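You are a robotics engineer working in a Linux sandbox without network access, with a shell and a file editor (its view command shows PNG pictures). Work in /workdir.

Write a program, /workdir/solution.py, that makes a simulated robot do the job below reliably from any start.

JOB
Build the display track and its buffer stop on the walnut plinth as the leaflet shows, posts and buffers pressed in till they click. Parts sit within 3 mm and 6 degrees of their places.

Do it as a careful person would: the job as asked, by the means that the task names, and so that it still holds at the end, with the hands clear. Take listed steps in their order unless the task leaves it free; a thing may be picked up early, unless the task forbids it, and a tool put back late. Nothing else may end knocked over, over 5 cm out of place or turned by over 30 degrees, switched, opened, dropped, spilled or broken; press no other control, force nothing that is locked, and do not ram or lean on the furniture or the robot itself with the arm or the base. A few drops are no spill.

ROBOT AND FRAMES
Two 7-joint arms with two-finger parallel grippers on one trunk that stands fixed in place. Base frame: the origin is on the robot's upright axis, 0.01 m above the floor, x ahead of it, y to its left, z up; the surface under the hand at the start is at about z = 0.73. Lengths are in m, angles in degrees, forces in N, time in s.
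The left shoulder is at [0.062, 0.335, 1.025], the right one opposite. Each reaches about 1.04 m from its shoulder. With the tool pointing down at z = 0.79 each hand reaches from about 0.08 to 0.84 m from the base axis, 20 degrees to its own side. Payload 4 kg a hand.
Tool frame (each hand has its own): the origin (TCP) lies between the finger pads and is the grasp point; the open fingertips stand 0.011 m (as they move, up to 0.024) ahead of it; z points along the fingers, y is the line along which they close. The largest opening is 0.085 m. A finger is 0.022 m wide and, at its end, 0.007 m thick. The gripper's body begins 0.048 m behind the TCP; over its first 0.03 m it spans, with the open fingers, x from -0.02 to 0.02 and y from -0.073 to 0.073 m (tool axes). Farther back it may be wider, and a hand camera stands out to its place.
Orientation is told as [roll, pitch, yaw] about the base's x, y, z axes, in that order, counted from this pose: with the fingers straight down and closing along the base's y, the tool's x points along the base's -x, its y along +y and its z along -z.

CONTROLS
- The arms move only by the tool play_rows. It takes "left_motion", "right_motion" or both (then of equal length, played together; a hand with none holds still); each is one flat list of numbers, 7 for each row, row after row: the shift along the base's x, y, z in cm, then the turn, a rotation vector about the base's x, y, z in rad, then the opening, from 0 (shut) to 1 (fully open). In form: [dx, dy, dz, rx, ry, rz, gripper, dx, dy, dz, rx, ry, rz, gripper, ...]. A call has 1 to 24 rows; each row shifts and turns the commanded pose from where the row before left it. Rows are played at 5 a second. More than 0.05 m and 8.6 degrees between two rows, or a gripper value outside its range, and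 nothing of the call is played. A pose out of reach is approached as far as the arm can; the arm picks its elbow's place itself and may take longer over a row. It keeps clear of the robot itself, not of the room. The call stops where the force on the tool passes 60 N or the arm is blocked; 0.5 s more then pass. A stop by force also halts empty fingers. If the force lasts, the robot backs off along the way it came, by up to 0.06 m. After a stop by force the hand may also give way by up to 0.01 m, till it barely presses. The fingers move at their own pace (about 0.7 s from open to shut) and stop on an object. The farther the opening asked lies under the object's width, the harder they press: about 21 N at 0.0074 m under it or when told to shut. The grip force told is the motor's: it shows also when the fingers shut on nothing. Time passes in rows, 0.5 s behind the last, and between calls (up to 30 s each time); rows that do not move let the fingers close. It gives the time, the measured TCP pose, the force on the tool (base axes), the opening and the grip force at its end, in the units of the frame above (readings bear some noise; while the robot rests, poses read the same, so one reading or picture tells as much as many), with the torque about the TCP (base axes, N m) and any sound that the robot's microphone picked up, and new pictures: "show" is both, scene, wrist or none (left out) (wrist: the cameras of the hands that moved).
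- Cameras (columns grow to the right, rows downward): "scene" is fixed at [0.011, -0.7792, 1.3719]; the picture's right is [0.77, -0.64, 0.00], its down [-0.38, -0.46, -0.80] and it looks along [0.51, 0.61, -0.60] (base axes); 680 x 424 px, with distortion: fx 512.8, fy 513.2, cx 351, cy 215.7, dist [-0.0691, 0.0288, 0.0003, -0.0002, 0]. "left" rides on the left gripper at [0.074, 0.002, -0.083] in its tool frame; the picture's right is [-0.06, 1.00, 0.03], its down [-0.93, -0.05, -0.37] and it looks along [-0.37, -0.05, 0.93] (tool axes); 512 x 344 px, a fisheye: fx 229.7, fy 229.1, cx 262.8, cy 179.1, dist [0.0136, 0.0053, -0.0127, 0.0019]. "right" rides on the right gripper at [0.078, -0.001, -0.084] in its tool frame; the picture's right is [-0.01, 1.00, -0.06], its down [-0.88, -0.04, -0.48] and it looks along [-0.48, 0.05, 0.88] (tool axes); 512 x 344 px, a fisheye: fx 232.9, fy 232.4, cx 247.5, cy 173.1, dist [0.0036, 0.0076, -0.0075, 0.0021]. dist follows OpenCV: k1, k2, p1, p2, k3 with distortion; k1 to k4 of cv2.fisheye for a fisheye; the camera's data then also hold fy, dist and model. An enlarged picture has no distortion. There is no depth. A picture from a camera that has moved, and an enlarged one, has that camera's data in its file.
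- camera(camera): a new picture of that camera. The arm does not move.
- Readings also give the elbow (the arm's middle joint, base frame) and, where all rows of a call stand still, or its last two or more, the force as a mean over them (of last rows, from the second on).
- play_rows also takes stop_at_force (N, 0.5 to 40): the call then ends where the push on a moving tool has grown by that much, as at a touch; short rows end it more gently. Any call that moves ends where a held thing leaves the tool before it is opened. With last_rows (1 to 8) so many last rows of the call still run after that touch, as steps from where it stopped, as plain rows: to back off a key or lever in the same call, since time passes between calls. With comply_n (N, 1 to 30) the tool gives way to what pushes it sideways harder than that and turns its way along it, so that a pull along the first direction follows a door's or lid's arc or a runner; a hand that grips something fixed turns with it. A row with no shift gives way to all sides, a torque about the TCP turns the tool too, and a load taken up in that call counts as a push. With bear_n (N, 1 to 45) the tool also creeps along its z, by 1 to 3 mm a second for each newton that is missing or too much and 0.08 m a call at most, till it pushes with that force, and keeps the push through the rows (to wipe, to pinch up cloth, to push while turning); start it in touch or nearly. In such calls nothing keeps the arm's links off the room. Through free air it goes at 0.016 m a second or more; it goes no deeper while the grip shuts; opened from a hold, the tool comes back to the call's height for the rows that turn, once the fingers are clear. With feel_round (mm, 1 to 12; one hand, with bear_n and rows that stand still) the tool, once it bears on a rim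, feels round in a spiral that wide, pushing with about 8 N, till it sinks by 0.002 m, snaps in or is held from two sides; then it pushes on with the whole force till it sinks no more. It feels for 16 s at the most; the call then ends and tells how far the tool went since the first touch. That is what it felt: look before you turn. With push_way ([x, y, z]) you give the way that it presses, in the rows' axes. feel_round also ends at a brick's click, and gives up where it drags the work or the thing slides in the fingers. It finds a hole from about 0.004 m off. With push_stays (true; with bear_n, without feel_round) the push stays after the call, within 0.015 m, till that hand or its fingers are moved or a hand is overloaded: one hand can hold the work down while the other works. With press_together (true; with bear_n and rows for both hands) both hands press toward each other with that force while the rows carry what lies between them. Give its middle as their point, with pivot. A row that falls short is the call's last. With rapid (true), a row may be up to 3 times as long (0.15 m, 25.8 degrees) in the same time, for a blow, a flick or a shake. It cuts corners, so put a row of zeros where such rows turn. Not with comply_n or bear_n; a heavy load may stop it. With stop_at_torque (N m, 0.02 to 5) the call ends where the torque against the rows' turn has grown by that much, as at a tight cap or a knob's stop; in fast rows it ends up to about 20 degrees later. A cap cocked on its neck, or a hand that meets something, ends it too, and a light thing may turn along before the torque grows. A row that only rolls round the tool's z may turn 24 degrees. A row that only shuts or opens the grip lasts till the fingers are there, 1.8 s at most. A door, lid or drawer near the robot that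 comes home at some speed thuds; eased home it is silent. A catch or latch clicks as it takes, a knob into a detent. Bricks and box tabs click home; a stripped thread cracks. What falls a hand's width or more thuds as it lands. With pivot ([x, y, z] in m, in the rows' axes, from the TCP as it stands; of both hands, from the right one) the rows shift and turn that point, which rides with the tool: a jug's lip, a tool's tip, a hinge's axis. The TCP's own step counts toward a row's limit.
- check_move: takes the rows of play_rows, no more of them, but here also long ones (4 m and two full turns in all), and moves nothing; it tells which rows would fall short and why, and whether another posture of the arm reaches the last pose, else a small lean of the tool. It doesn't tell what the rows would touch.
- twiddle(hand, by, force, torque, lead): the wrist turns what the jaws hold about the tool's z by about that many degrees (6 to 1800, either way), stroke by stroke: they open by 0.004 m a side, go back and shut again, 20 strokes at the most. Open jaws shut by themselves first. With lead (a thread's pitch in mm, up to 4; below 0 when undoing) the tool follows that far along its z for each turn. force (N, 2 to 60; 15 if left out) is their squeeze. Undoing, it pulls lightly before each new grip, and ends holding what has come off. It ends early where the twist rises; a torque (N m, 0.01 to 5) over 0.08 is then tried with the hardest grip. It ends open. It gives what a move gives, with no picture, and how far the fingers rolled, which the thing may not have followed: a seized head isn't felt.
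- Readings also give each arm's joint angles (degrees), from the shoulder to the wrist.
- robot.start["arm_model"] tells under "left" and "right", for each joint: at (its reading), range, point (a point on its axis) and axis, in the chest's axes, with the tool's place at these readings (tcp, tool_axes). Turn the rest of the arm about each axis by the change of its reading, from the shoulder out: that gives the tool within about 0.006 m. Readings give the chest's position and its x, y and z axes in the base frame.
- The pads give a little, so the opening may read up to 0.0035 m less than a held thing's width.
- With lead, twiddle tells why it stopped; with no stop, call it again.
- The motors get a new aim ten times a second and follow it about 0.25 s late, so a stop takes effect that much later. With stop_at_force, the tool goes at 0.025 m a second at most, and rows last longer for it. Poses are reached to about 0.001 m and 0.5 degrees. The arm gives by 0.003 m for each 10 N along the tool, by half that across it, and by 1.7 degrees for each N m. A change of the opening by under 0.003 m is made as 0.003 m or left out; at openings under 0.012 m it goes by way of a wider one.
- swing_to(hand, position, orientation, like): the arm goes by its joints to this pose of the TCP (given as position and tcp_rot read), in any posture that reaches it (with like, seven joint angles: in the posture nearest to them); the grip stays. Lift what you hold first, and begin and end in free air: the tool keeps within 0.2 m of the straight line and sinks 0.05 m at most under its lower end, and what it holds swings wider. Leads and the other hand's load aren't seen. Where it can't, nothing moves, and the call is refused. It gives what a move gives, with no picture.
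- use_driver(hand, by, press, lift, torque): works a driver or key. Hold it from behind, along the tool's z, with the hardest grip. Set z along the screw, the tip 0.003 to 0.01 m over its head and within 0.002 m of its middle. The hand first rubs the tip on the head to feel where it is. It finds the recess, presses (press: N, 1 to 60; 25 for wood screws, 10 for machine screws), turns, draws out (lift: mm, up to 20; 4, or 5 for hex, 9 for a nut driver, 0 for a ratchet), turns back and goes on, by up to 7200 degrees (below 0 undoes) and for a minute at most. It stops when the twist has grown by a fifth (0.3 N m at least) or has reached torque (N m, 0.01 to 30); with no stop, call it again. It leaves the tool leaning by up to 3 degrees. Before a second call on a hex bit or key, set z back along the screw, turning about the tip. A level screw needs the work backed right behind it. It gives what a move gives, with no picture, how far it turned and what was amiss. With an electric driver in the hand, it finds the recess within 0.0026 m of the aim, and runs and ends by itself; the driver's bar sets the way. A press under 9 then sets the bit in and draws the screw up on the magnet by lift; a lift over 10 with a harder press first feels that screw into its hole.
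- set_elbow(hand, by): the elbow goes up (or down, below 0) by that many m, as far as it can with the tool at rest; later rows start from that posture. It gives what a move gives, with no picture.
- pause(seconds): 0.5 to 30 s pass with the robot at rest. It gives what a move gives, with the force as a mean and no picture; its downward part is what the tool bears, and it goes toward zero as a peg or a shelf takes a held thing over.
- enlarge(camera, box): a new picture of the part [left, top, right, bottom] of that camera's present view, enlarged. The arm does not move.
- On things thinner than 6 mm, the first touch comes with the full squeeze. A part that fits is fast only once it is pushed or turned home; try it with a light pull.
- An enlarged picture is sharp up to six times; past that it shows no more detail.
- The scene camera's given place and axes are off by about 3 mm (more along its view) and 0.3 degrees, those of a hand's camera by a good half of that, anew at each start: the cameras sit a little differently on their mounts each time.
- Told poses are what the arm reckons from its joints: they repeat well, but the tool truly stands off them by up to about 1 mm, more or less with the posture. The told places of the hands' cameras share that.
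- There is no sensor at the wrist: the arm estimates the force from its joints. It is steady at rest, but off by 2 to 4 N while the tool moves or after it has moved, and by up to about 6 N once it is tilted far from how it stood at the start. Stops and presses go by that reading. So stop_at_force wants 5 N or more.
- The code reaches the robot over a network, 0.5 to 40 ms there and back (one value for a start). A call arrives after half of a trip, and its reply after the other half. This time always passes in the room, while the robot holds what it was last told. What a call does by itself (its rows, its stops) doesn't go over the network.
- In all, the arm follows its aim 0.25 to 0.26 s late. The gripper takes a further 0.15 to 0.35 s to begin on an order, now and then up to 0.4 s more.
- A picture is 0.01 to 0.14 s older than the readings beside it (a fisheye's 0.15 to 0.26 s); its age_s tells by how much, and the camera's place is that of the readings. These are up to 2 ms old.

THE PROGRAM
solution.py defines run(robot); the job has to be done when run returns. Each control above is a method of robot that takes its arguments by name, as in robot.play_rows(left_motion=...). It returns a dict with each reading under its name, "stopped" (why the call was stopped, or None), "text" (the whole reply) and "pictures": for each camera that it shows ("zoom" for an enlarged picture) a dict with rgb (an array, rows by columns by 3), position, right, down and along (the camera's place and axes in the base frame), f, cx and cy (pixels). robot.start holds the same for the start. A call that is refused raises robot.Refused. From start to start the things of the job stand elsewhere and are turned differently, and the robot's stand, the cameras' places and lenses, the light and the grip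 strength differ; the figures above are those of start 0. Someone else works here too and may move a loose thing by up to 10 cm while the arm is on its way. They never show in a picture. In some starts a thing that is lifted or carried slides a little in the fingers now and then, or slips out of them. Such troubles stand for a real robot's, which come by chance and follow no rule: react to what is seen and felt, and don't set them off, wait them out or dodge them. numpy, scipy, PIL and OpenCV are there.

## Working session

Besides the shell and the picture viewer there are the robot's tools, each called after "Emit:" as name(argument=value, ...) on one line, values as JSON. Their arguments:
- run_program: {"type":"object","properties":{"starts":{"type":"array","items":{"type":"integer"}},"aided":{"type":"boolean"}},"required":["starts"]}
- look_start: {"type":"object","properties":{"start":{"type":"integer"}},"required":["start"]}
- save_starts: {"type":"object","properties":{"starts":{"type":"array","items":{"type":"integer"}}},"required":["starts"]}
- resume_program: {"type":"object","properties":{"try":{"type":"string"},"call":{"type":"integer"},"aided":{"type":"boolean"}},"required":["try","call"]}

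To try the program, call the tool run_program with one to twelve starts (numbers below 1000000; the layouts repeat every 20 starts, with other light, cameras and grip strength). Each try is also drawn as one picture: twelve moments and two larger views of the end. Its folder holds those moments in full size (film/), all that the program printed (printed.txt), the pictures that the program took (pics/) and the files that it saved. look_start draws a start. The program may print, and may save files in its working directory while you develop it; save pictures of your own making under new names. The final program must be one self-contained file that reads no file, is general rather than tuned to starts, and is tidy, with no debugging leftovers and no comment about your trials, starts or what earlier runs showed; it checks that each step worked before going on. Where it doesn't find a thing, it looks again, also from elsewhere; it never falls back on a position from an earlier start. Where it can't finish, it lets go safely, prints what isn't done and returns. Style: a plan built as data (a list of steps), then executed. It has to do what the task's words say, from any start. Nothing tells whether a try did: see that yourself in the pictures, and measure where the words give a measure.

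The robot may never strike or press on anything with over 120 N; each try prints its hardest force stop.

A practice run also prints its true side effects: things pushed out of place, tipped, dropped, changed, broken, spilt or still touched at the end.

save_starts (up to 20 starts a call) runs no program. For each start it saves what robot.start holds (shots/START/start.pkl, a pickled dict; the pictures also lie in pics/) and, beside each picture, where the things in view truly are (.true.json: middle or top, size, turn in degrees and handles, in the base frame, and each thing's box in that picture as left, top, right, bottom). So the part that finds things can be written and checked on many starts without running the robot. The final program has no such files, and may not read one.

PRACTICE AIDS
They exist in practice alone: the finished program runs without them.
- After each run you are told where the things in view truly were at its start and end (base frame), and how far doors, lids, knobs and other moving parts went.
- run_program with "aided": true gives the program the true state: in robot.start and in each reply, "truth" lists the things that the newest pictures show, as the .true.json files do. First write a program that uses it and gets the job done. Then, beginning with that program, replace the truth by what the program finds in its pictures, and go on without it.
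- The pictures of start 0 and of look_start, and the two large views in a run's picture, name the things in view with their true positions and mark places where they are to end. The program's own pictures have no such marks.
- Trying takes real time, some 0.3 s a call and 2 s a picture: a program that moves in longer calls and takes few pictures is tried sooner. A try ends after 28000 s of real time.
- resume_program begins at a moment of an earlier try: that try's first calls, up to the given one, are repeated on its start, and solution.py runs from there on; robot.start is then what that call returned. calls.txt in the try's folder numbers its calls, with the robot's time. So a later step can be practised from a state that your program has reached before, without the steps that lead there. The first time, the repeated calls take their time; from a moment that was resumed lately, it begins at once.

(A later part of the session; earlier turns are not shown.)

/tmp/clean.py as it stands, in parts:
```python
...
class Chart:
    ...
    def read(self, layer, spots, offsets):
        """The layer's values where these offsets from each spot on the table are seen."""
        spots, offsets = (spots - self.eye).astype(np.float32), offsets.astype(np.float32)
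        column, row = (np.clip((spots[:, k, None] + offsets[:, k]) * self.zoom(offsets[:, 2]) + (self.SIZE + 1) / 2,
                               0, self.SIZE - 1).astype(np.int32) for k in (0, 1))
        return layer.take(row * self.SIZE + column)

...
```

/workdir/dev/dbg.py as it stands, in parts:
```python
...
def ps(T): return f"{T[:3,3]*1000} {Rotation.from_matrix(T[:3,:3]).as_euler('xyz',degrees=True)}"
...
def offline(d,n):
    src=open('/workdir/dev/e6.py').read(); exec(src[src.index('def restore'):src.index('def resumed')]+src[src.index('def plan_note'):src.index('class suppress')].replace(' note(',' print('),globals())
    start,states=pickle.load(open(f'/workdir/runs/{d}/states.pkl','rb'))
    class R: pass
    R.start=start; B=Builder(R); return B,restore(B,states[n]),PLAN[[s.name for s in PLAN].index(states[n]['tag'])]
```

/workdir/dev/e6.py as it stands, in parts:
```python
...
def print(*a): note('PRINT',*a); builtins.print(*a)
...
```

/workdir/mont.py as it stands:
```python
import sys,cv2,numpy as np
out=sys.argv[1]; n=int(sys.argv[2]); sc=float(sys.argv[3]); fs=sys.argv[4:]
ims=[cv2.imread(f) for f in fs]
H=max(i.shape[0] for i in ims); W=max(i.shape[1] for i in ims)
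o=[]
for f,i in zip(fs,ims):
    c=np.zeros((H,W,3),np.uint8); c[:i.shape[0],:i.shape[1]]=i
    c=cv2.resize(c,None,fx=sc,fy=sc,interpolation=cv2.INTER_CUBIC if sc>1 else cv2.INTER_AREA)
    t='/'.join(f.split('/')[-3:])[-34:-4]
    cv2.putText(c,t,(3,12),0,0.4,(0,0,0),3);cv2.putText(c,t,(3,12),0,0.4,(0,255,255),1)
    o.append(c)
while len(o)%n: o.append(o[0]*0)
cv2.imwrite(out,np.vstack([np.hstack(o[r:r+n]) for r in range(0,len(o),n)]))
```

```bash
cd /workdir && sed -n 1,75p runs/063_start147/trace.txt | cut -c1-170
```

```text
STEP buffer 2 call 484 state 0 cpu 1 missing {}
PLAN buffer at [ 726.21 -117.94  748.57] up [0.98 0.   0.19] left lean 44 c76 -> left lean 19 c63  STOP [463.5  183.75 753.63] [  0.   -78.69   0.  ]
  check: right hand would fall short: row 13, 14, 15, 16, 17, 18, 19, 20, 21, 22, 23, 24 (row 13: joint 5, 7 at its end (1 is at the shoulder); short by 0.024 m and 8.0 d
  #487 t662 r n24 d[-305.28 -452.45   88.54]  -> [ 332.4 -482.2  976.1] F[1.5 0.1 0.6] w0.0 g32.0 J7 -19.1 | 
  #488 t663 r n3 d[-12.72 -18.85   3.69]  -> [ 320.3 -500.6  979.5] F[ 1.   0.8 -0.2] w0.0 g31.1 J7 -21.5 | 
  #489 t665 l n5 d[0. 0. 0.]  -> [319.6 500.3 979.6] F[-0.9  0.2 -0.9] w41.2 g0.1 J7 122.3 | 
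  #491 t671 l n24 d[ 367.18 -631.54 -149.2 ]  -> [ 686.9 -130.8  830.3] F[-0.5  0.7 -0.5] w41.2 g0.2 J7 -75.8 | 
  #492 t672 l n3 d[  0.   0. -30.]  -> [ 686.7 -131.   801.1] F[0.2 0.8 0.8] w41.2 g0.0 J7 -77.4 | 
  fit1 buffer 0.67 moved [ 1.65 -2.01 -0.77] [0.47 0.17 0.41]
  #494 t673 l n2 d[ 11.77   0.7  -11.6 ]  -> [ 699.1 -130.3  788.7] F[-2.2  2.1 -1.6] w41.2 g0.0 J7 -77.4 | 
  #495 t675 l n1 d[ 19.12   6.6  -21.5 ] {'stop_at_force': 8} -> [ 718.  -123.6  767.3] F[-1.4  0.7 -2.7] w41.2 g0.0 J7 -77.4 | 
  #496 t677 l n5 d[0. 0. 0.]  -> [ 717.8 -124.   768.8] F[-1.7 -0.2  1.3] w18.5 g59.8 J7 -77.4 | 
  #497 t679 l n4 d[0. 0. 0.]  -> [ 717.9 -123.8  767.7] F[-0.5  0.2 -0.8] w42.0 g0.1 J7 -77.5 | 
  #498 t681 l n6 d[-29.5  -10.25  32.4 ]  -> [ 688.2 -134.   800. ] F[ 0.3  1.7 -0.9] w42.0 g0.1 J7 -77.8 | 
PRINT buffer 2: the fingers did not get hold of the part
  #499 t681 l n1 d[0. 0. 0.]  -> [ 688.2 -134.   799.8] F[ 0.2  1.7 -1. ] w42.0 g0.0 J7 -77.7 | 
  #500 t682 r n1 d[0. 0. 0.]  -> [ 320.2 -501.   979.4] F[ 0.6  1.1 -1.2] w0.0 g32.0 J7 -21.4 | 
  #502 t686 l n14 d[-143.72  198.63  197.75]  -> [544.   64.4 998.1] F[-1.3  1.4  0.1] w42.0 g0.0 J7 -50.2 | 
  #503 t688 l n5 d[0. 0. 0.]  -> [544.   64.4 997.9] F[-1.2  1.4  0.1] w85.2 g0.0 J7 -50.2 | 
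  fit2 work 0.74 moved [-0.45 -0.75  0.94] [0.21 0.01 0.1 ]
STEP buffer 2 call 504 state 1 cpu 18 missing {}
PLAN buffer at [ 727.89 -119.95  747.77] up [0.98 0.   0.19] right lean 2 c60 -> right lean 11 c57  STOP [463.59 183.07 753.63] [  0.   -78.69   0.  ]
  #506 t708 l n18 d[-224.    435.6   -17.88]  -> [319.9 499.8 980.5] F[ 0.1  0.6 -0.2] w85.2 g0.1 J7 122.6 | 
  #507 t710 r n5 d[0. 0. 0.]  -> [ 320.2 -501.   979.4] F[0.9 0.4 0.2] w36.8 g0.1 J7 -21.4 | 
  #509 t715 r n19 d[ 402.69  376.07 -169.07]  -> [ 722.9 -125.9  810.4] F[-0.1  1.1 -0.7] w36.8 g0.0 J7 8.7 | 
  fit3 buffer 0.12 moved [-0.05 -2.46 -0.19] [-0.25 -0.06 -0.08]
  fit4 buffer 0.61 moved [ 2.53  6.26 -0.  ] [-0.41  0.62  3.34]
PLAN none ['[ 729.57 -109.46  746.95] [  4.15 -78.99 100.74]']
  #511 t746 r n4 d[0. 0. 0.]  -> [ 723.1 -125.7  810.8] F[-0.7  0.8  0. ] w40.8 g0.1 J7 8.7 | 
  #513 t749 r n9 d[2.15 2.66 0.  ]  -> [ 724.7 -122.9  811.4] F[ 1.4  0.4 -1.1] w40.8 g0.0 J7 69.5 | 
  #514 t750 r n2 d[  1.94   3.36 -14.49]  -> [ 727.2 -120.3  796.6] F[ 0.6  0.3 -0.8] w40.8 g0.0 J7 69.6 | 
  #515 t751 r n1 d[  3.87   7.35 -29.27] {'stop_at_force': 8} -> [ 731.2 -112.4  767. ] F[ 1.   0.2 -0.5] w40.8 g0.0 J7 69.7 | 
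  #516 t754 r n5 d[0. 0. 0.]  -> [ 731.2 -112.4  767.2] F[ 1.4  1.2 -0.2] w0.0 g36.1 J7 69.7 | 
  #517 t756 r n5 d[0. 0. 0.]  -> [ 731.3 -112.4  767.2] F[ 2.1  0.6 -0.1] w41.2 g0.1 J7 69.7 | 
  #518 t758 r n6 d[ -5.82 -10.09  43.47]  -> [ 724.8 -122.   810.9] F[ 1.1 -0.1 -0.9] w41.2 g0.3 J7 69.4 | 
PRINT buffer 2: the fingers did not get hold of the part
  #519 t758 l n1 d[0. 0. 0.]  -> [320.  499.6 980.6] F[-0.8  1.6 -1.3] w85.2 g0.0 J7 122.6 | 
  #520 t759 r n1 d[0. 0. 0.]  -> [ 724.7 -122.   810.7] F[ 1.1  0.  -0.9] w41.2 g0.0 J7 69.4 | 
  #522 t764 r n23 d[-404.7  -378.    169.32]  -> [ 319.4 -500.5  981.3] F[ 0.   1.5 -1.3] w41.2 g0.0 J7 -20.7 | 
  #524 t768 l n15 d[ 279.99 -332.32   13.05]  -> [599.7 166.9 992.9] F[-0.2  1.4 -0.7] w85.2 g0.1 J7 70.8 | 
  fit5 work 0.76 moved [0.73 0.67 1.01] [-0.06  0.04  0.05]
STEP buffer 2 call 525 state 2 cpu 68 missing {'buffer': 1}
  #527 t772 l n15 d[-279.7   333.1   -12.88]  -> [319.7 499.6 980.4] F[ 0.5 -0.8 -2.7] w85.2 g0.1 J7 122.2 | 
  #529 t776 r n18 d[383.94 355.13   3.84]  -> [ 704.2 -145.2  984. ] F[ 1.1  1.1 -1.8] w41.2 g0.1 J7 -146.5 | 
  #530 t778 r n5 d[0. 0. 0.]  -> [ 703.6 -145.2  984.3] F[ 1.   1.4 -0.6] w85.2 g0.1 J7 -146.3 | 
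J buffer slot0 score 0.54 at [ 550.21 -173.82  748.92] up [ 0.98 -0.01  0.19] n0
FOUND state 3
PLAN buffer at [ 550.21 -173.82  748.92] up [ 0.98 -0.01  0.19] left lean 4 c23 -> left lean 4 c4  STOP [463.51 183.63 753.63] [  0.   -78.69   0.  ]
  #536 t792 r n18 d[-383.6  -354.8    -4.28]  -> [ 319.7 -500.5  979.2] F[ 1.8  0.4 -0.3] w85.2 g0.2 J7 -19.8 | 
  #537 t794 l n6 d[0. 0. 0.]  -> [320.2 499.5 980.4] F[-0.2 -0.4 -2.7] w26.0 g0.1 J7 122.1 | 
  #539 t800 l n24 d[ 231.15 -664.17 -166.85]  -> [ 551.4 -163.1  812.6] F[0.7 0.3 0. ] w26.0 g0.1 J7 44.7 | 
  #540 t801 l n2 d[0. 0. 0.]  -> [ 551.2 -163.3  813.1] F[ 0.2 -0.6 -0.2] w26.0 g0.0 J7 44.7 | 
  fit6 buffer 0.67 moved [-1.06 -1.78 -0.01] [-0.37  0.04 -0.05]
  #542 t802 l n2 d[ -1.17  -2.47 -15.06]  -> [ 549.7 -166.4  798.4] F[-1.9  1.9 -0.3] w26.0 g0.0 J7 44.5 | 
  #543 t804 l n1 d[  0.11  -2.98 -29.82] {'stop_at_force': 8} -> [ 551.  -168.8  780.1] F[-2.1  1.1  0.5] w26.0 g0.1 J7 44.5 | stopped in row 1 (left hand): FORCE's line,
  #544 t805 l n4 d[ -1.19  -0.58 -11.52] {'stop_at_force': 8} -> [ 551.4 -168.8  780.1] F[-1.2  2.2  1.4] w26.0 g0.0 J7 44.5 | stopped in row 4 (left hand): FORCE's line,
  #545 t807 l n6 d[ 0.38  3.51 44.86]  -> [ 550.7 -164.4  824.3] F[-1.9  0.3 -1.6] w26.0 g0.1 J7 44.9 | 
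PRINT buffer 2: the fingers did not get hold of the part
  #546 t808 l n1 d[0. 0. 0.]  -> [ 550.6 -164.3  824. ] F[-1.9  0.2 -1.6] w26.0 g0.0 J7 44.9 | 
  #547 t808 r n1 d[0. 0. 0.]  -> [ 320.  -500.2  979.2] F[ 1.   0.4 -1.4] w85.2 g0.1 J7 -19.9 | 
  #549 t812 l n14 d[ 50.12 332.25 169.73]  -> [601.1 167.7 993.8] F[-0.3 -0.7 -0.7] w26.0 g0.1 J7 68.8 | 
  #550 t814 l n6 d[0. 0. 0.]  -> [601.1 167.6 993.7] F[-0.2 -0.6 -0.7] w85.2 g0.1 J7 68.8 | 
  fit7 work 0.76 moved [-0.26 -0.18  1.01] [-0.05  0.06  0.01]
STEP buffer 2 call 551 state 4 cpu 78 missing {}
PLAN buffer at [ 549.16 -175.59  748.88] up [ 0.98 -0.01  0.19] right lean 4 c13 -> right lean 4 c10  STOP [463.53 183.48 753.63] [  0.   -78.69   0.  ]
  #553 t823 l n15 d[-281.1   332.4   -13.68]  -> [320.1 500.8 979.6] F[-2.   1.4 -1.4] w85.2 g0.1 J7 121.2 | 
  #554 t826 r n6 d[0. 0. 0.]  -> [ 320.1 -500.1  979.2] F[0.1 1.6 0.3] w30.0 g0.1 J7 -19.9 | 
  #556 t829 r n15 d[ 230.12  332.59 -165.64]  -> [ 550.3 -167.2  813.6] F[ 1.4  0.  -0.7] w30.0 g0.1 J7 -70.8 | 
  fit8 buffer 0.45 moved [ 1.25  1.45 -1.19] [ 0.28  0.26 -1.48]
  fit9 buffer 0.46 moved [ 1.24  1.3  -1.44] [ 0.3   0.26 -1.52]
  #558 t830 r n2 d[  1.59   0.04 -16.1 ]  -> [ 551.7 -167.8  797.9] F[ 0.8 -0.1 -0.3] w30.0 g0.2 J7 -71.5 | 
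  #559 t832 r n1 d[ -0.44  -1.75 -30.36] {'stop_at_force': 8} -> [ 552.  -168.9  779.2] F[-0.7  0.8  3.2] w30.0 g0.0 J7 -70.7 | stopped in row 1 (right hand): FORCE's lin
  #560 t833 r n4 d[ -0.74  -0.65 -11.66] {'stop_at_force': 8} -> [ 551.9 -168.4  779.3] F[1.1 0.6 0.2] w30.0 g0.3 J7 -71.2 | stopped in row 3 (right hand): FORCE's line, 
  #561 t835 r n6 d[ 0.54  3.25 44.88]  -> [ 551.3 -165.2  823.7] F[ 1.2  0.5 -0.7] w30.0 g0.0 J7 -73.4 | 
PRINT buffer 2: the fingers did not get hold of the part
```

```bash
cd /workdir && ls runs/063_start147 | head -40; ls runs/063_start147/pics | head; cat dev/dbg.py; sed -n 1,400p src/50_planner.py
```

```text
calls.txt
f001.jpg
f002.jpg
f003.jpg
f004.jpg
f005.jpg
f006.jpg
f007.jpg
f008.jpg
f009.jpg
f010.jpg
f011.jpg
f012.jpg
f013.jpg
f014.jpg
f015.jpg
f016.jpg
f017.jpg
f018.jpg
f019.jpg
f020.jpg
f021.jpg
film
film.png
pics
printed.txt
seen.pkl
solution.py
states.pkl
trace.txt
532_zoom.json
532_zoom.png
541_zoom.json
541_zoom.png
553_zoom.json
553_zoom.png
560_zoom.json
560_zoom.png
576_zoom.json
576_zoom.png
import glob,pickle,sys,time
exec(''.join(open(f).read() for f in sorted(glob.glob('/workdir/src/*.py'))))
np.set_printoptions(precision=2,suppress=True,linewidth=170)
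def rpose(l,h): return frame(l[h+'_position'],Rotation.from_euler('xyz',l[h+'_tcp_rot'],degrees=True).as_matrix()@FINGERS_DOWN[:3,:3])
def load(paths,mounts):
    V={}
    for p in paths:
        for t,pic,l,tr in pickle.load(open(p,'rb')):
            h=min((h for h in HANDS if h+'_position' in l),key=lambda h:np.linalg.norm(np.array(l[h+'_position'])-pic['position']))
            v=View(pic,mounts[h],[Thing('fingers',finger_shape(round(l[h+'_gripper_width']*1000)),rpose(l,h))]); v.hand=h; v.tool=rpose(l,h); v.truth=tr
            V[t]=v
    return V
def draw(things,v,others=(),k=1,crop=False,label=''):
    im=cv2.resize(v.picture['rgb'][:,:,::-1].copy(),None,fx=k,fy=k,interpolation=cv2.INTER_CUBIC); al=[]
    for t in things:
        p=probe(t,v,1.2*MM,[o for o in others if o is not t])
        if not len(p.points): continue
        w=p.match(np.zeros(len(p.points)),.3*MM)[1]
        for u,a in zip((v.project(p.points)+.5)*k-.5,w):
            cv2.circle(im,tuple(int(c*16) for c in u),14,(0,int(255*min(1,2*a)),int(255*min(1,2-2*a))) if a>.25 else (255,0,255),-1,cv2.LINE_AA,4); al.append(u)
    if crop and al:
        al=np.array(al); c=(al.min(0)+al.max(0))/2; r=(al.max(0)-al.min(0)).max()/2*1.25
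        im=cv2.warpAffine(im,np.array([[256/r,0,256-256/r*c[0]],[0,256/r,256-256/r*c[1]]]),(512,512),flags=cv2.INTER_CUBIC)
    cv2.putText(im,label,(3,14),0,.5,(0,0,0),3); cv2.putText(im,label,(3,14),0,.5,(0,255,255),1)
    return im
def sheet(ims,n=4,out='/tmp/m.png',k=1):
    H=max(i.shape[0] for i in ims);W=max(i.shape[1] for i in ims)
    ims=[np.pad(i,((0,H-i.shape[0]),(0,W-i.shape[1]),(0,0))) for i in ims]
    n=min(n,len(ims))
    while len(ims)%n: ims.append(ims[0]*0)
    im=np.vstack([np.hstack(ims[r:r+n]) for r in range(0,len(ims),n)])
    cv2.imwrite(out,cv2.resize(im,None,fx=k,fy=k,interpolation=cv2.INTER_AREA))
def ps(T): return f"{T[:3,3]*1000} {Rotation.from_matrix(T[:3,:3]).as_euler('xyz',degrees=True)}"
def dataset(ids=None):
    exec(open('dev/aid.py').read(),globals())
    for i,(p,P,s,off,T) in sorted(pickle.load(open('dev/data.pkl','rb')).items()):
        if ids and i not in ids: continue
        V=load([p],{h:Mount(off[h],.7*MM) for h in HANDS})
        yield i,V,truth_bench(T,Bench(Thing('plinth',plinth_shape(s),P),s))
note=lambda *a:None
def unpack(p): return View(p[0],Mount(p[1],.7*MM),[Thing('fingers',finger_shape(85),p[2])])
_SH=lru_cache(None)(lambda k,s:(leaflet_shape if k=='leaflet' else KINDS[k].shape)(s))
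_B={}
def seen(paths):
    for p in paths:
        for n,e in enumerate(pickle.load(open(p,'rb'))):
            k=[Thing(a,_SH(a,s),P) for a,P,s in e['known']]
            if p not in _B: _B[p]=Bench(k[0],e['known'][0][2])
            b=copy(_B[p]); b.plinth=k[0]; b.table=Thing('table',TABLE,e['table']); b.loose=k[1:]
            e.update(b=b,guess=Thing(e['kind'],b.shapes[e['kind']],e['pose']),view=unpack(e['view']),close=unpack(e['close']),tag=p.split('start')[1].split('/')[0]+f'.{n}')
            yield e
def pics(d,pat):
    import json
    for f in sorted(glob.glob(f'{d}/pics/{pat}.json')):
        if '.true' in f or '/000_' in f: continue
        p=json.load(open(f)); p['rgb']=cv2.imread(f[:-4]+'png')[:,:,::-1].copy(); yield p
def firsts(d):
    return [View(next(pics(d,'*_'+h)),Mount(),[Thing('fingers',finger_shape(85),frame((.38,.22*s,1.06))@turn(Y,-15)@FINGERS_DOWN)]) for h,s in(('left',1),('right',-1))]
def offline(d,n):
    src=open('/workdir/dev/e6.py').read(); exec(src[src.index('def restore'):src.index('def resumed')]+src[src.index('def plan_note'):src.index('class suppress')].replace(' note(',' print('),globals())
    start,states=pickle.load(open(f'/workdir/runs/{d}/states.pkl','rb'))
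    class R: pass
    R.start=start; B=Builder(R); return B,restore(B,states[n]),PLAN[[s.name for s in PLAN].index(states[n]['tag'])]
# --------------------------------------------------------------------------
# Planning: routes, grasps and handovers
# --------------------------------------------------------------------------

STAND_OFF = 45 * MM
PICK_SLACKS, PUT_SLACKS = (14, 9, 5), (7,)
EASY_LEAN = 47
LEANS_AND_ROLLS = [(EASY_LEAN, (0,)), (EASY_LEAN, (0, -6, 6, -13, 13)), (70, (0, -13, 13))]
DETOURS = [(0, 0), (0, 35), (0, 60), (50, 40), (0, 90), (90, 90), (170, 90), (60, 180), (200, 200)]


def glide(start, end, long_way=False, stride=15 * MM, twist=6):
    """Poses from start to end; the tool leans the short way and rolls either way."""
    axis, lean = np.cross(start[:3, 2], end[:3, 2]), angle(start[:3, 2], end[:3, 2])
    roll = heading(turned(start, axis, lean)[:3, :3].T @ end[:3, 0])
    roll -= np.copysign(360, roll) * long_way
    shift = end[:3, 3] - start[:3, 3]
    count = int(max(np.linalg.norm(shift) / stride, np.hypot(lean, roll) / twist)) + 1
    return [shifted(turned(start, axis, lean * t) @ turn(Z, roll * t), shift * t)
            for t in np.arange(1, count + 1) / count]


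def followable(arm, poses):
    """Whether the arm can pass through the poses without winding its wrist past the end of its range."""
    rolls = arm.joints[6:]
    for pose in poses:
        options = arm.linkage.postures(pose)[:, 6]
        rolls = options[np.any(np.abs(options[:, None] - rolls) < 90, axis=1)]
        if not len(rolls):
            return False
    return True


def routes(arm, room, goal):
    """Free ways to the goal as lists of poses: first those well within the joints' ranges, the direct ones first."""
    start, opening = arm.aim, arm.width
    margin = min(15 * MM, *(room.gap(arm, pose, opening, arm.load) - 2 * MM for pose in (start, goal)))
    for easy, (back, up), long_way in itertools.product((True, False), DETOURS, (False, True)):
        first, last = (shifted(pose, np.array([-back, 0, up]) * MM) for pose in (start, goal))
        for via, pose in ((first, start), (last, goal)):
            via[0, 3] = max(via[0, 3], min(pose[0, 3], 0.3))
            via[2, 3] = max(pose[2, 3], min(start[2, 3], goal[2, 3]) + up * MM)
        legs = [(start, first, False), (first, last, long_way), (last, goal, False)]
        legs = [leg for leg in legs if leg[2] or not np.allclose(leg[0], leg[1])]
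        if (followable(arm, [pose for leg in legs for pose in glide(*leg, 80 * MM, 25)]) == easy
                and all(room.gap(arm, pose, opening, arm.load) > margin for leg in legs for pose in glide(*leg))):
            yield [pose for leg in legs for pose in (leg[0], *glide(*leg, 34 * MM, 7.5))][1:] or [goal]


def backed(pose, distance=STAND_OFF):
    return pose @ frame(-distance * Z)


@dataclass(eq=False)
class Grasp:
    """The tool's pose in a part's frame, the width between the pads, and how awkward a hold it is."""
    tool: np.ndarray
    width: float
    cost: float


@lru_cache(maxsize=None)
def grasps(scale, *pinches):
    found = []
    for rank, pinch in enumerate(pinches):
        forward = -Z if pinch.axis is not Z else -X
        base = frame(axes=np.column_stack([np.cross(pinch.axis, forward), pinch.axis, forward]))
        for spot, offset, pitch, flip, bite in itertools.product(pinch.spots, pinch.offsets, range(0, 360, 15), (0, 180), pinch.bites):
            tool = frame(np.array(spot) * scale * MM) @ base @ turn(Y, pitch) @ frame(offset * MM * X) @ turn(Z, flip)
            width = pinch.width * scale * MM
            cost = 40 * rank + 0.5 * (np.linalg.norm(np.subtract(spot, pinch.spots[0])) + offset) + 2.5 * (pinch.bites[0] - bite)
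            found.append(Grasp(backed(tool, fingertip(width) - bite * scale * MM), width, cost))
    return found


@dataclass(eq=False)
class Hold:
    """An arm with a grasp on a part, which is taken as spun about its axis, and how far the jaws may open."""
    arm: Arm
    grasp: Grasp
    spin: np.ndarray
    opening: float
    cost: float

    def tool(self, pose):
        return pose @ self.spin @ self.grasp.tool

    def twins(self, spins):
        """The same hold, told for each of the spins that leave the part unchanged."""
        return [replace(self, grasp=replace(self.grasp, tool=turn(Z, spin) @ self.grasp.tool), spin=self.spin @ turn(Z, -spin))
                for spin in spins]


def strain(arm, poses):
    """How near the arm comes to poses that failed it and to the ends of its ranges; infinite beyond those."""
    postures = [arm.linkage.postures(pose) for pose in poses]
    if not all(map(len, postures)) or np.ptp([joints[0, 6] for joints in postures]) > 90:
        return np.inf
    stretch = max(map(arm.linkage.stretch, poses))
    snags = sum(np.all(np.less(apart(poses[0], snag), (60 * MM, 12))) for snag in arm.snags)
    return (40 * snags + 300 * max(0, stretch - 0.95) + 0.3 * max(0, abs(postures[0][0, 6]) - 140)
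            + 3 * (len(ELBOWS) - min(map(len, postures))) + 30 * max(0, -arm.side * poses[0][1, 3]))


def holds(arm, room, pose, choice, slacks, kind, most_lean, rolls=(0,)):
    """The ways in which the arm can reach a part at that pose; the best for each grasp of the choice.

    Jaws that come in rolled tip the part by that much as they shut.
    """
    best = {}
    spins, rolls = [turn(Z, spin) for spin in KINDS[kind].spins], [turn(X, roll) for roll in rolls]
    for roll, grasp, spin in itertools.product(rolls, choice, spins):
        if roll is not rolls[0]:
            tips = backed(grasp.tool, -fingertip(grasp.width))
            spin = spin @ tips @ roll @ inverse(tips)
        tool = pose @ spin @ grasp.tool
        if -tool[2, 2] < np.cos(np.radians(most_lean)) or abs(tool[2, 1]) > most_lean / 150:
            continue
        cost = grasp.cost + 0.4 * angle(tool[:3, 2], -Z) + (20 if roll is rolls[0] else 100) * abs(tool[2, 1])
        if grasp in best and best[grasp].cost <= cost or arm.linkage.stretch(tool) > 0.99:
            continue
        for slack in slacks:
            opening = grasp.width + slack * MM
            if room.gap(arm, tool, opening) > 1.2 * MM:
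                cost += 1.5 * (slacks[0] - slack) + strain(arm, [tool, backed(tool), shifted(tool, STAND_OFF * Z)])
                clear = min(room.gap(arm, backed(tool, d), opening) - d / 15 for d in (15 * MM, STAND_OFF)) > 0
                if clear and cost < (best[grasp].cost if grasp in best else np.inf):
                    best[grasp] = Hold(arm, grasp, spin, opening, cost)
                break
    return best


def camera_first(options):
    """Of some holds, those with the camera on the side of the part's peg, where it sees the hole; if there are any."""
    return {grasp: hold for grasp, hold in options.items() if grasp.tool[2, 0] < 0} or options


def plan_pinch(bench, arms, step, pinch):
    """A hold with that pinch on a step's part in its seat."""
    seat, choice = bench.seat(step), grasps(bench.scale, pinch)
    return cheapest([(hold.cost + 50 * apart(arm.pose, seat)[0], hold) for arm in arms
                     for hold in holds(arm, bench.room(), seat, choice, (10,), step.kind, EASY_LEAN).values()],
                    f"no hand can reach the {step.kind}")[0]


def plan_poke(arms, room, point):
    """An arm and a tool pose that set the shut fingertips on a point from above."""
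    options = []
    for arm, yaw, lean in itertools.product(arms, range(0, 360, 30), (0, -15, 15, -30, 30)):
        tip = np.array([11 * MM * np.sign(lean), 0, fingertip(0)])
        tool = frame(point) @ turn(Z, yaw) @ turn(Y, -lean) @ FINGERS_DOWN @ frame(-tip)
        if room.gap(arm, shifted(tool, 5 * MM * Z), 0) > 3 * MM:
            options.append((abs(lean) + strain(arm, [tool, backed(tool)]) + 0.02 * apart(arm.pose, tool)[1]
                            + 20 * apart(arm.pose, tool)[0], arm, tool))
    return cheapest(options, "no hand can reach there")


def plan_brace(arm, room, point, way):
    """A tool pose that sets the arm's shut fingertips against a point, to take a level push along that way."""
    options = []
    for yaw, lean, flip in itertools.product((0, -20, 20), (60, 52, 45), (180, 0)):
        tool = frame(point) @ turn(Z, heading(way) + yaw) @ turn(Y, lean) @ FINGERS_DOWN @ turn(Z, flip)
        corner = np.sign(np.round(-way @ tool[:3, :3], 1)) * (11 * MM, 7 * MM, fingertip(0))
        tool = tool @ frame(-corner)
        if room.gap(arm, shifted(tool, 8 * MM * way), 0) > 3 * MM:
            options.append((2 * abs(yaw) - lean - flip / 18 + strain(arm, [tool, backed(tool)]), tool))
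    return cheapest(options, "there is no room to hold against the push")[0]


def plan_scoop(bench, arms, part, shift):
    """A hold and its tool pose, with jaws that go round the whole of a small part, however it lies.

    If possible, the hand still has room after the shift.
    """
    choice = grasps(bench.scale, Pinch(Y, KINDS[part.kind].length, [(0, 0, 0)], (-3, -6), (0, -4, 4, -8, 8)))
    feet = [frame(np.r_[part.middle[:2], part.corners[:, 2].min()]) @ turn(Z, yaw) for yaw in (0, 10, 20)]
    ahead = [thing.at(shifted(thing.pose, -shift)) for thing in bench.things(but=part)]
    rooms = {0: bench.room(but=part, extra=ahead), 200: bench.room(but=part)}
    return cheapest([(hold.cost + penalty, hold, hold.tool(foot))
                     for (penalty, room), arm, foot in itertools.product(rooms.items(), arms, feet)
                     for hold in holds(arm, room, foot, choice, PICK_SLACKS, part.kind, 20).values()],
                    f"the {part.kind} is wedged")


def plan_vantage(arms, room, target, offset):
    """An arm and a tool pose from which its camera sees the target, from about that offset."""
    options = []
    for arm, pull, yaw in itertools.product(arms, (0, 0.06, 0.12, 0.2), range(0, 360, 30)):
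        eye = target + offset + pull * unit((np.array([0.35, 0.3 * arm.side, 0]) - target - offset) * (1, 1, 0))
        tool = turn(Z, yaw) @ FINGERS_DOWN
        sight = tool[:3, :3] @ (Z - 0.15 * X)
        tool = turned(tool, np.cross(sight, target - eye), angle(sight, target - eye))
        tool = shifted(tool, eye - apply(tool, arm.camera[:3, 3]))
        cost = 300 * pull + strain(arm, [tool]) + 0.05 * apart(arm.pose, tool)[1] + 20 * apart(arm.pose, tool)[0]
        if cost < min([np.inf] + [option[0] for option in options]) and room.gap(arm, tool, FULL_OPENING) > 15 * MM:
            options.append((cost, arm, tool))
    return cheapest(options, "no hand can look there")


def within_reach(arm, room, wish, target):
    """A free pose that the arm reaches, from which the target looks much as from the wished one."""
    across = np.cross(Z, arm.linkage.shoulder - target)
    poses = [(lean + 0.4 * abs(roll), turned(wish @ turn(Z, roll), across, lean, target))
             for lean, roll in itertools.product(range(0, 50, 8), (0, -20, 20))]
    return cheapest([(cost + strain(arm, [pose]), pose) for cost, pose in poses
                     if room.gap(arm, pose, FULL_OPENING) > 18 * MM], "the hand cannot get there")[0]


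def cheapest(options, complaint):
    cost, *choice = min(options, key=lambda option: option[0], default=[np.inf])
    if cost == np.inf:
        raise Setback(complaint)
    return choice


def leave_room(giver, taker):
    """Whether two holds leave each other room on one part."""
    giving = Room(giver.arm.body(giver.grasp.tool, giver.grasp.width + 12 * MM))
    return all(giving.gap_to(apply(piece.pose, piece.shape.skin(10 * MM)), 9 * MM, 8 * MM) > 8 * MM
               for back in (0, 20 * MM, STAND_OFF)
               for piece in taker.arm.body(backed(taker.grasp.tool, back), taker.grasp.width + 16 * MM))


def meeting(room, part, giver, taker, place):
    """A pose at that place for a part that passes from one hold to the other, or None."""
    first, second = giver.grasp.tool[:3, 2], taker.grasp.tool[:3, 2]
    left, up = unit(second - first) * giver.arm.side, -unit(first + second)
    level = frame(axes=np.array([np.cross(left, up), left, up])) @ frame(-part.at(frame()).middle)
    options = []
    for yaw, pitch in itertools.product((0, -20, 20, -40, 40), (0, -25, 25, -55, 55, -85, 85)):
        pose = frame(place) @ turn(Z, yaw) @ turn(Y, pitch) @ level
        tools = [(hold.arm, pose @ hold.grasp.tool) for hold in (giver, taker)]
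        cost = 0.2 * (abs(yaw) + abs(pitch)) + sum(strain(arm, [tool, backed(tool)]) for arm, tool in tools)
        if cost < 35 and all(room.gap(arm, tool, 40 * MM, part.at(inverse(tool) @ pose)) > 12 * MM for arm, tool in tools):
            options.append((cost, pose))
    return min(options, key=lambda option: option[0])[1] if options else None


@dataclass
class Transfer:
    """A part is picked with one hold and put with another, or with the same.

    It is handed over at the meeting pose, if there is one. It goes to its seat,
    or first to a stopover on the table, where it can be taken anew.
    """
    part: Thing
    pick: Hold
    put: Hold
    meeting: np.ndarray = None
    stopover: np.ndarray = None

    def __lt__(self, other):
        return self.pick.cost + self.put.cost < other.pick.cost + other.put.cost


class TransferPlanner:
    """Finds how one of some like parts can get to a seat. Helpers, arms with their tool poses, will be busy there."""

    def __init__(self, bench, arms, parts, seat, helpers, most_lean, rolls):
        self.bench, self.arms, self.parts, self.rolls = bench, arms, parts, rolls
        self.holds = partial(holds, kind=parts[0].kind, most_lean=most_lean)
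        self.every = grasps(bench.scale, *KINDS[parts[0].kind].pinches)
        self.room = bench.room(but=parts[0] if len(parts) == 1 else None)
        crowded = Room(self.room.things + [piece for arm, tool in helpers.items() for piece in arm.body(tool, 0)])
        self.puts = {arm: self.holds(arm, crowded, seat, self.every, PUT_SLACKS) for arm in arms if arm not in helpers}
        if helpers:
            self.puts = {arm: camera_first(puts) for arm, puts in self.puts.items()}

    def picks(self, arm, choice):
        return [(part, pick) for part in self.parts for pick in
                self.holds(arm, self.bench.room(but=part), part.pose, choice, PICK_SLACKS, rolls=self.rolls).values()]

    def best(self):
        direct = [Transfer(part, pick, puts[pick.grasp]) for arm, puts in self.puts.items()
                  for part, pick in self.picks(arm, puts)]
        if direct:
            return min(direct)
        picks = [option for arm in self.arms for option in self.picks(arm, self.every)]
        return self.handed_over(picks) or self.by_stopover(picks)

    def handed_over(self, picks):
        picks = [(part, twin) for part, pick in picks for twin in pick.twins(KINDS[part.kind].spins)]
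        puts = [put for puts in self.puts.values() for put in puts.values()]
        if not picks or not puts or KINDS[self.parts[0].kind].round:
            return None
        first, second = np.array([pick.grasp.tool for _, pick in picks]), np.array([put.grasp.tool for put in puts])
        cosines = first[:, :3, 2] @ second[:, :3, 2].T
        fitting = np.argwhere((cosines < 0.57) & (cosines > -0.88) & (cdist(first[:, :3, 3], second[:, :3, 3]) > 40 * MM))
        pairs = sorted(Transfer(*picks[i], puts[j]) for i, j in fitting if picks[i][1].arm is not puts[j].arm)
        pairs = list(itertools.islice((pair for pair in thinned(pairs, 8000) if leave_room(pair.pick, pair.put)), 16))
        spots = [self.bench.spot(0.15, -self.bench.plinth.place[1]), *self.bench.free_spots(self.parts[0])[:2]]
        places = [spot + height * Z for spot in spots for height in (0.075, 0.1)] + [spot + 0.15 * Z for spot in spots]
        for place, pair in itertools.product(places, pairs):
            pair.meeting = meeting(self.room, pair.part, pair.pick, pair.put, place)
            if pair.meeting is not None:
                return pair
        return None

    def by_stopover(self, picks):
        """Sets a part down where it can go straight on to its seat or, failing that, where it lies free."""
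        if not picks:
            return None
        part = min(picks, key=lambda option: option[1].cost)[0]
        picks = {arm: {pick.grasp: pick for other, pick in picks if other is part and pick.arm is arm} for arm in self.arms}
        room, fallback = self.bench.room(but=part), None
        for spot, up, yaw in itertools.product(self.bench.free_spots(part), KINDS[part.kind].ups, range(0, 360, 45)):
            pose = frame(spot + 6 * MM * Z) @ turn(Z, yaw) @ resting(part.shape, up)
            if room.gap_to(apply(pose, part.shape.skin(4 * MM))) < 5 * MM:
                continue
            transfers = [Transfer(part, picks[arm][grasp], put, stopover=pose) for arm in self.arms
                         for grasp, put in self.holds(arm, room, pose, picks[arm], PICK_SLACKS[:1]).items()]
            if transfers and any(self.holds(arm, room, shifted(pose, -6 * MM * Z), puts, PICK_SLACKS[:1])
                                 for arm, puts in self.puts.items()):
                return min(transfers)
            fallback = fallback or min(transfers, default=None)
        return fallback if fallback and apart(fallback.stopover, part.pose)[0] > 40 * MM else None


def plan_transfer(bench, arms, parts, seat, helpers):
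    """The transfer of one of the parts towards the seat, with as little lean and roll as will do; or None."""
    plans = (TransferPlanner(bench, arms, parts, seat, helpers, *limits).best() for limits in LEANS_AND_ROLLS)
    return next(filter(None, plans), None)


def plan_drag(bench, part):
    """A short level shift that brings a hemmed-in part to where a hand has room over it."""
    room, skin = Room(bench.things(but=part)), apply(part.pose, part.shape.skin(4 * MM))
    funnel = part.middle + Shape().lathe([(22, 0), (45, 40), (75, 85)]).corners
    options = []
    for yaw in heading(part.pose[:3, 0]) + np.arange(0, 360, 15):
        for length in np.arange(5, 300, 5) * MM:
            shift = length * turn(Z, yaw)[:3, 0]
            if room.gap_to(skin + shift + 2 * MM * Z, 0, -2 * MM) < -2 * MM:
                break
            brink = max(0, bench.table.distance(part.middle + shift - 0.1 * Z) + 60 * MM)
            away = max(0, np.linalg.norm((part.middle + shift)[:2] - (0.45, 0)) - 0.25)
            crowding = -room.gap_to(funnel + shift, 0, -1)
            options.append((50 * (brink + crowding) + 3 * away + abs(length - 30 * MM), shift))
    return cheapest(options, f"the {part.kind} is wedged")[0]
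```

```bash
cd /workdir && python3 mont.py /tmp/m.png 3 0.8 runs/063_start147/f001.jpg runs/063_start147/f004.jpg runs/063_start147/f006.jpg runs/063_start147/f002.jpg runs/063_start147/f005.jpg runs/063_start147/f007.jpg; export OMP_NUM_THREADS=1; python3 - <<'E'
exec(open('dev/dbg.py').read())
B,_,st=offline('063_start147',0)
for k,t in B.bench.fixtures.items(): print(k,ps(t.pose),t.middle*1000)
E
grep -n "def holder_shape" -A14 src/10_shapes.py; grep -n "def buffer_shape" -A6 src/10_shapes.py
```

```text
leaflet [695.16 107.07 740.  ] [ 0.01 -0.    8.01] [787.62 120.07 876.02]
holder [ 654.71 -192.    757.08] [  0.13  -0.04 -77.18] [ 654.73 -192.    748.8 ]
rest [455.72  57.69 752.65] [-0.12  0.18 93.7 ] [455.74  57.67 746.44]
201:def holder_shape(scale):
202-    shape = Shape(scale, 5).board(130, 130, (-16, 0))
203-    for y in (-50, 0, 50):
204-        shape.ring((42, y, 0), 3.4)
205-    return shape
206-
207-
208-def rest_shape(scale):
209-    shape = Shape(scale).block((-60, 60), (-29, 29), (-12, -6))
210-    for near, far in ((-29, -22.5), (-15.5, 15.5), (22.5, 29)):
211-        shape.block((-60, 60), (near, far), (-12, 0))
212-        for x in (-60, 60):
213-            shape.line((x, near, 0), (x, far, 0))
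214-    for y in (-29, 29):
215-        shape.line((-60, y, 0), (60, y, 0))
192:def buffer_shape(scale):
193-    return Shape(scale).lathe(PEG + [(7.5, 0), (7.5, 2), (6, 3), (6, 12), (10, 13), (10, 16), (7, 17.5)])
194-
195-
196-def lantern_shape(scale):
197-    shape = Shape(scale).lathe(PEG + [(7, 0), (7, 19), (2.5, 24), (2.5, 28)])
198-    return shape.ring((0, 0, 6), 7, count=22).ring((0, 0, 15), 7, count=22)
```

View /tmp/m.png

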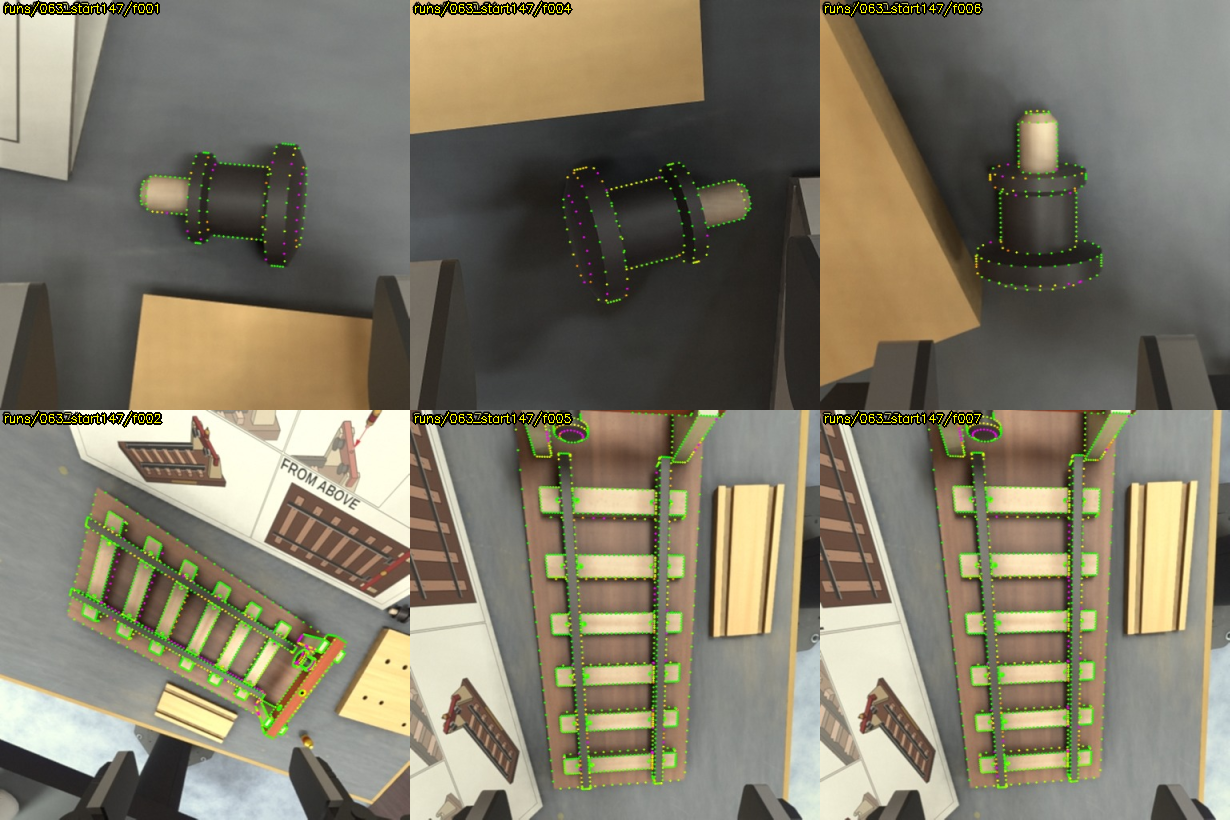

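```bash
cd /workdir && grep -n "holds(\|holds," src/*.py dev/e6.py | cut -c1-170; cat src/30_arm.py
```

```text
src/50_planner.py:105:def holds(arm, room, pose, choice, slacks, kind, most_lean, rolls=(0,)):
src/50_planner.py:134:    """Of some holds, those with the camera on the side of the part's peg, where it sees the hole; if there are any."""
src/50_planner.py:142:                     for hold in holds(arm, bench.room(), seat, choice, (10,), step.kind, EASY_LEAN).values()],
src/50_planner.py:181:                     for hold in holds(arm, room, foot, choice, PICK_SLACKS, part.kind, 20).values()],
src/50_planner.py:261:        self.holds = partial(holds, kind=parts[0].kind, most_lean=most_lean)
src/50_planner.py:265:        self.puts = {arm: self.holds(arm, crowded, seat, self.every, PUT_SLACKS) for arm in arms if arm not in helpers}
src/50_planner.py:271:                self.holds(arm, self.bench.room(but=part), part.pose, choice, PICK_SLACKS, rolls=self.rolls).values()]
src/50_planner.py:311:                         for grasp, put in self.holds(arm, room, pose, picks[arm], PICK_SLACKS[:1]).items()]
src/50_planner.py:312:            if transfers and any(self.holds(arm, room, shifted(pose, -6 * MM * Z), puts, PICK_SLACKS[:1])
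src/65_scout.py:66:        """A picture of what one hand holds, taken by the other from across the pads."""
# --------------------------------------------------------------------------
# Arms
# --------------------------------------------------------------------------

FULL_OPENING = 85 * MM
ELBOWS = (-45, -65, -25, -5)
JOINT_SLACK = np.array([5, 5, 5, 9, 5, 4, 7])


class Linkage:
    """An arm's kinematics, for postures with the elbow up and somewhat outward."""

    def __init__(self, model, chest):
        axes, points = unit(np.array(model["axis"])), np.array(model["point"]) + chest
        self.limits = np.array(model["range"])
        self._set_joints(axes, points)
        links = self.links(-np.array(model["at"]))
        self._set_joints(np.einsum("jab,jb->ja", links[:, :3, :3], axes),
                         np.array([apply(link, point) for link, point in zip(links, points)]))
        self.tool = links[6] @ frame(np.array(model["tcp"]) + chest, np.array(model["tool_axes"]).T)
        self.shoulder = self.points[1]
        self.span = np.linalg.norm(self.points[5] - self.shoulder)

    def _set_joints(self, axes, points):
        self.axes, self.points = axes, points
        self.twists = np.zeros((7, 4, 4))
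        self.twists[:, :3, :3] = np.cross(np.eye(3), axes[:, None])
        self.twists[:, :3, 3] = np.cross(points, axes)

    def links(self, joints):
        """How far each link has moved from the straight arm."""
        radians = np.radians(joints)[..., None, None]
        links = np.eye(4) + np.sin(radians) * self.twists + (1 - np.cos(radians)) * (self.twists @ self.twists)
        for j in range(1, 7):
            links[..., j, :, :] = links[..., j - 1, :, :] @ links[..., j, :, :]
        return links

    def wrist(self, pose):
        return apply(pose @ inverse(self.tool), self.points[5])

    def stretch(self, pose):
        return np.linalg.norm(self.wrist(pose) - self.shoulder) / self.span

    def postures(self, pose):
        """The joint angles, well inside their ranges, that give the pose: none or a few sets."""
        if self.stretch(pose) > 0.995:
            return np.zeros((0, 7))
        wrist, free = self.wrist(pose), [0, 1, 3]
        swing = heading(wrist - self.shoulder) * np.sign(self.axes[0, 2])
        joints = np.array([[swing + 0.4 * elbow, 45, elbow, 80, 0, 0, 0] for elbow in ELBOWS], float)
        for _ in range(12):
            links = self.links(joints)
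            points = np.einsum("kjab,jb->kja", links[..., :3, :3], self.points) + links[..., :3, 3]
            miss = wrist - points[:, 5]
            if np.abs(miss).max() < 0.5 * MM:
                break
            axes = np.einsum("kjab,jb->kja", links[..., :3, :3], self.axes)
            rates = np.cross(axes, points[:, 5:6] - points)[:, free]
            change = np.linalg.solve(rates @ rates.transpose(0, 2, 1) + 1e-5 * np.eye(3), rates @ miss[..., None])
            joints[:, free] += np.clip(np.degrees(change[..., 0]), -25, 25)
        basis = np.array([np.cross(self.axes[5], self.axes[4]), self.axes[5], self.axes[4]])
        rest = basis @ links[:, 3, :3, :3].transpose(0, 2, 1) @ pose[:3, :3] @ self.tool[:3, :3].T @ basis.T
        joints[:, 4:] = Rotation.from_matrix(rest).as_euler("ZYZ", degrees=True)
        joints[:, 6] *= np.sign(self.axes[4] @ self.axes[6])
        inside = (joints > self.limits[:, 0] + JOINT_SLACK) & (joints < self.limits[:, 1] - JOINT_SLACK)
        return joints[inside.all(axis=1) & (np.linalg.norm(miss, axis=1) < 2 * MM)]


class Arm:
    """One arm with its gripper and camera."""

    def __init__(self, robot, hand):
        self.robot, self.hand = robot, hand
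        self.side = 1 if hand == "left" else -1
        self.linkage = Linkage(robot.start["arm_model"][hand], np.array(robot.start["chest position"]))
        self.reading = robot.start
        self.aim = self.pose
        self.jaws = min(self.width, FULL_OPENING)
        self.mount = Mount()
        self.lens = robot.start["pictures"][hand]
        self.camera = inverse(self.pose) @ View(self.lens, self.mount, []).told
        self.wrist_shape = wrist_shape(self.camera[:3, 3])
        self.load = None
        self.dropped = None
        self.steady = True
        self.clicks = 0
        self.snags = []

    @property
    def pose(self):
        tilt = Rotation.from_euler("xyz", self.reading[self.hand + "_tcp_rot"], degrees=True)
        return frame(self.reading[self.hand + "_position"], tilt.as_matrix()) @ FINGERS_DOWN

    @property
    def width(self):
        return self.reading[self.hand + "_gripper_width"]

    @property
    def force(self):
        return np.array(self.reading[self.hand + "_contact_force"])

    @property
    def joints(self):
        return np.array(self.reading[self.hand + "_joint angles"])

    def fingers(self, pose, opening):
        return Thing("fingers", finger_shape(max(0, round(opening / MM))), pose)

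    def body(self, pose, opening):
        return [self.fingers(pose, opening), Thing("wrist", self.wrist_shape, pose)]

    def carried(self, pose):
        """The load, which is kept in the tool frame, as it stands with the tool at that pose."""
        return [self.load.at(pose @ self.load.pose)] if self.load else []

    def _rows(self, steps):
        return {self.hand + "_motion": [float(value) for step in steps
                                        for value in (*step[:3] * 100, *step[3:], self.jaws / FULL_OPENING)]}

    def call(self, control, **arguments):
        try:
            reply = getattr(self.robot, control)(**arguments)
        except self.robot.Refused as refusal:
            raise Setback(f"{control} was refused: {refusal}") from refusal
        self.clicks += any(sound in reply["text"].partition("heard:")[2] for sound in ("snap", "click"))
        return reply

    def play(self, steps, **options):
        """Plays the steps; tells whether they all ran."""
        for first in range(0, len(steps), 24):
            batch = steps[first:first + 24]
            self.reading = self.call("play_rows", **self._rows(batch), **options)
            stopped = self.reading["stopped"]
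            self.steady = not (np.any(batch[-2:]) or stopped)
            for step in batch:
                self.aim = self.pose if stopped else stepped(self.aim, step)
            if self.load and (self.width < 3 * MM or "left the tool" in (stopped or "")):
                self.dropped, self.load = self.carried(self.pose)[0], None
                raise Setback(f"the {self.dropped.kind} slipped out of the fingers")
            distance, degrees = apart(self.pose, self.aim)
            if stopped or max(distance / (15 * MM), degrees / 6) > 1 + np.linalg.norm(self.force) / 15:
                self.aim = self.pose
                return False
        return True

    def steps_through(self, poses, stride, twist=8.0):
        steps = []
        for start, end in zip([self.aim, *poses], poses):
            length, degrees = apart(start, end)
            count = int(max(length / stride, degrees / twist)) + 1
            steps += [step_between(start, end) / count] * count
        return steps

    def move(self, *poses, stride=35 * MM, rest=2, **options):
        return self.play(self.steps_through(poses, stride) + [np.zeros(6)] * rest, **options)

    def nudge(self, goal, about=None, **options):
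        """Makes up what the readings say is missing to a near goal, for a point that rides with the tool.

        A small lean is left alone: the wrist would stick and throw the tool off sideways.
        """
        about = goal[:3, 3] if about is None else about
        spin = step_between(self.pose, goal)[3:]
        if angle(self.pose[:3, 2], goal[:3, 2]) < 0.8:
            spin = (spin @ goal[:3, 2]) * goal[:3, 2]
        reached = stepped(self.pose, np.r_[0, 0, 0, spin])
        shift = about - apply(reached @ inverse(goal), about)
        return self.move(stepped(self.aim, np.r_[shift, spin]), **options)

    def can_follow(self, poses):
        poses = thinned(poses, 24)
        steps = [step_between(a, b) for a, b in zip([self.aim, *poses], poses)]
        return "fall short" not in self.call("check_move", **self._rows(steps))["text"]

    def set_jaws(self, opening):
        opening = float(np.clip(opening, 0, FULL_OPENING))
        if opening != self.jaws:
            self.jaws = opening
            self.play([np.zeros(6)] * (4 + int(abs(opening - self.width) / (25 * MM))))

    def swing(self, pose):
        """Goes to the pose by the joints, into a posture with the elbow up and out."""
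        like = {"like": joints.tolist() for joints in self.linkage.postures(pose)[:1]}
        tilt = Rotation.from_matrix((pose @ FINGERS_DOWN)[:3, :3]).as_euler("xyz", degrees=True)
        self.reading = self.call("swing_to", hand=self.hand, position=pose[:3, 3].tolist(), orientation=tilt.tolist(), **like)
        self.aim, self.steady = self.pose if self.reading["stopped"] else pose, False

    def pixels(self, points):
        return lens_project(self.lens, apply(inverse(self.pose @ self.camera @ self.mount.offset), points))

    def look(self, points=None):
        """A picture from this hand once it is at rest: the whole view, or enlarged round the points."""
        if not self.steady:
            self.play([np.zeros(6)] * 2)
        if points is None:
            picture = self.call("camera", camera=self.hand)["pictures"][self.hand]
        else:
            pixels, size = self.pixels(points), np.array(self.lens["rgb"].shape[1::-1])
            low, high = pixels.min(axis=0), pixels.max(axis=0)
            pad = np.maximum(8, (np.array([88, 40]) - (high - low)) / 2)
            rim = np.array([0.13 * size[0], 0])
            box = np.r_[np.clip(low - pad, rim, size - rim - 40), np.clip(high + pad, rim + 40, size - rim)]
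            picture = self.call("enlarge", camera=self.hand, box=[int(edge) for edge in box])["pictures"]["zoom"]
        return View(picture, self.mount, [self.fingers(self.pose, self.width)])


def bear(ways, force, point, travel=20 * MM):
    """From a light touch, the arms press along their ways up to a click, that force or that travel, and ease off again.

    An arm bends sideways under load, so they go by turns, in steps that keep the point on its line and the tool square.
    """
    before = {arm: copy(arm) for arm in ways}

    def gone(arm):
        return apply(arm.pose @ inverse(before[arm].pose), point) - point

    for _, (arm, way) in itertools.product(range(20), ways.items()):
        spin = 0.6 * step_between(arm.pose, before[arm].pose)[3:]
        shift = (1.4 * MM + gone(arm) @ way) * way - gone(arm) - np.cross(spin, point - arm.pose[:3, 3])
        moved = arm.move(stepped(arm.aim, np.r_[shift, spin] + 0.15 * step_between(arm.pose, arm.aim)), rest=0)
        note("bear", gone(arm) * 1000, np.degrees(step_between(before[arm].pose, arm.pose)[3:]))
        if (not moved or arm.clicks > before[arm].clicks or (before[arm].force - arm.force) @ way > force
                or sum(gone(arm) @ way for arm, way in ways.items()) > travel):
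            break
    eased = {arm: shifted(before[arm].aim, gone(arm) @ way * way) for arm, way in ways.items()}
    for steps_left, arm in itertools.product(range(2 * len(ways), 0, -1), ways):
        arm.move(stepped(arm.aim, step_between(arm.aim, eased[arm]) / steps_left), stride=4 * MM, rest=0)
```

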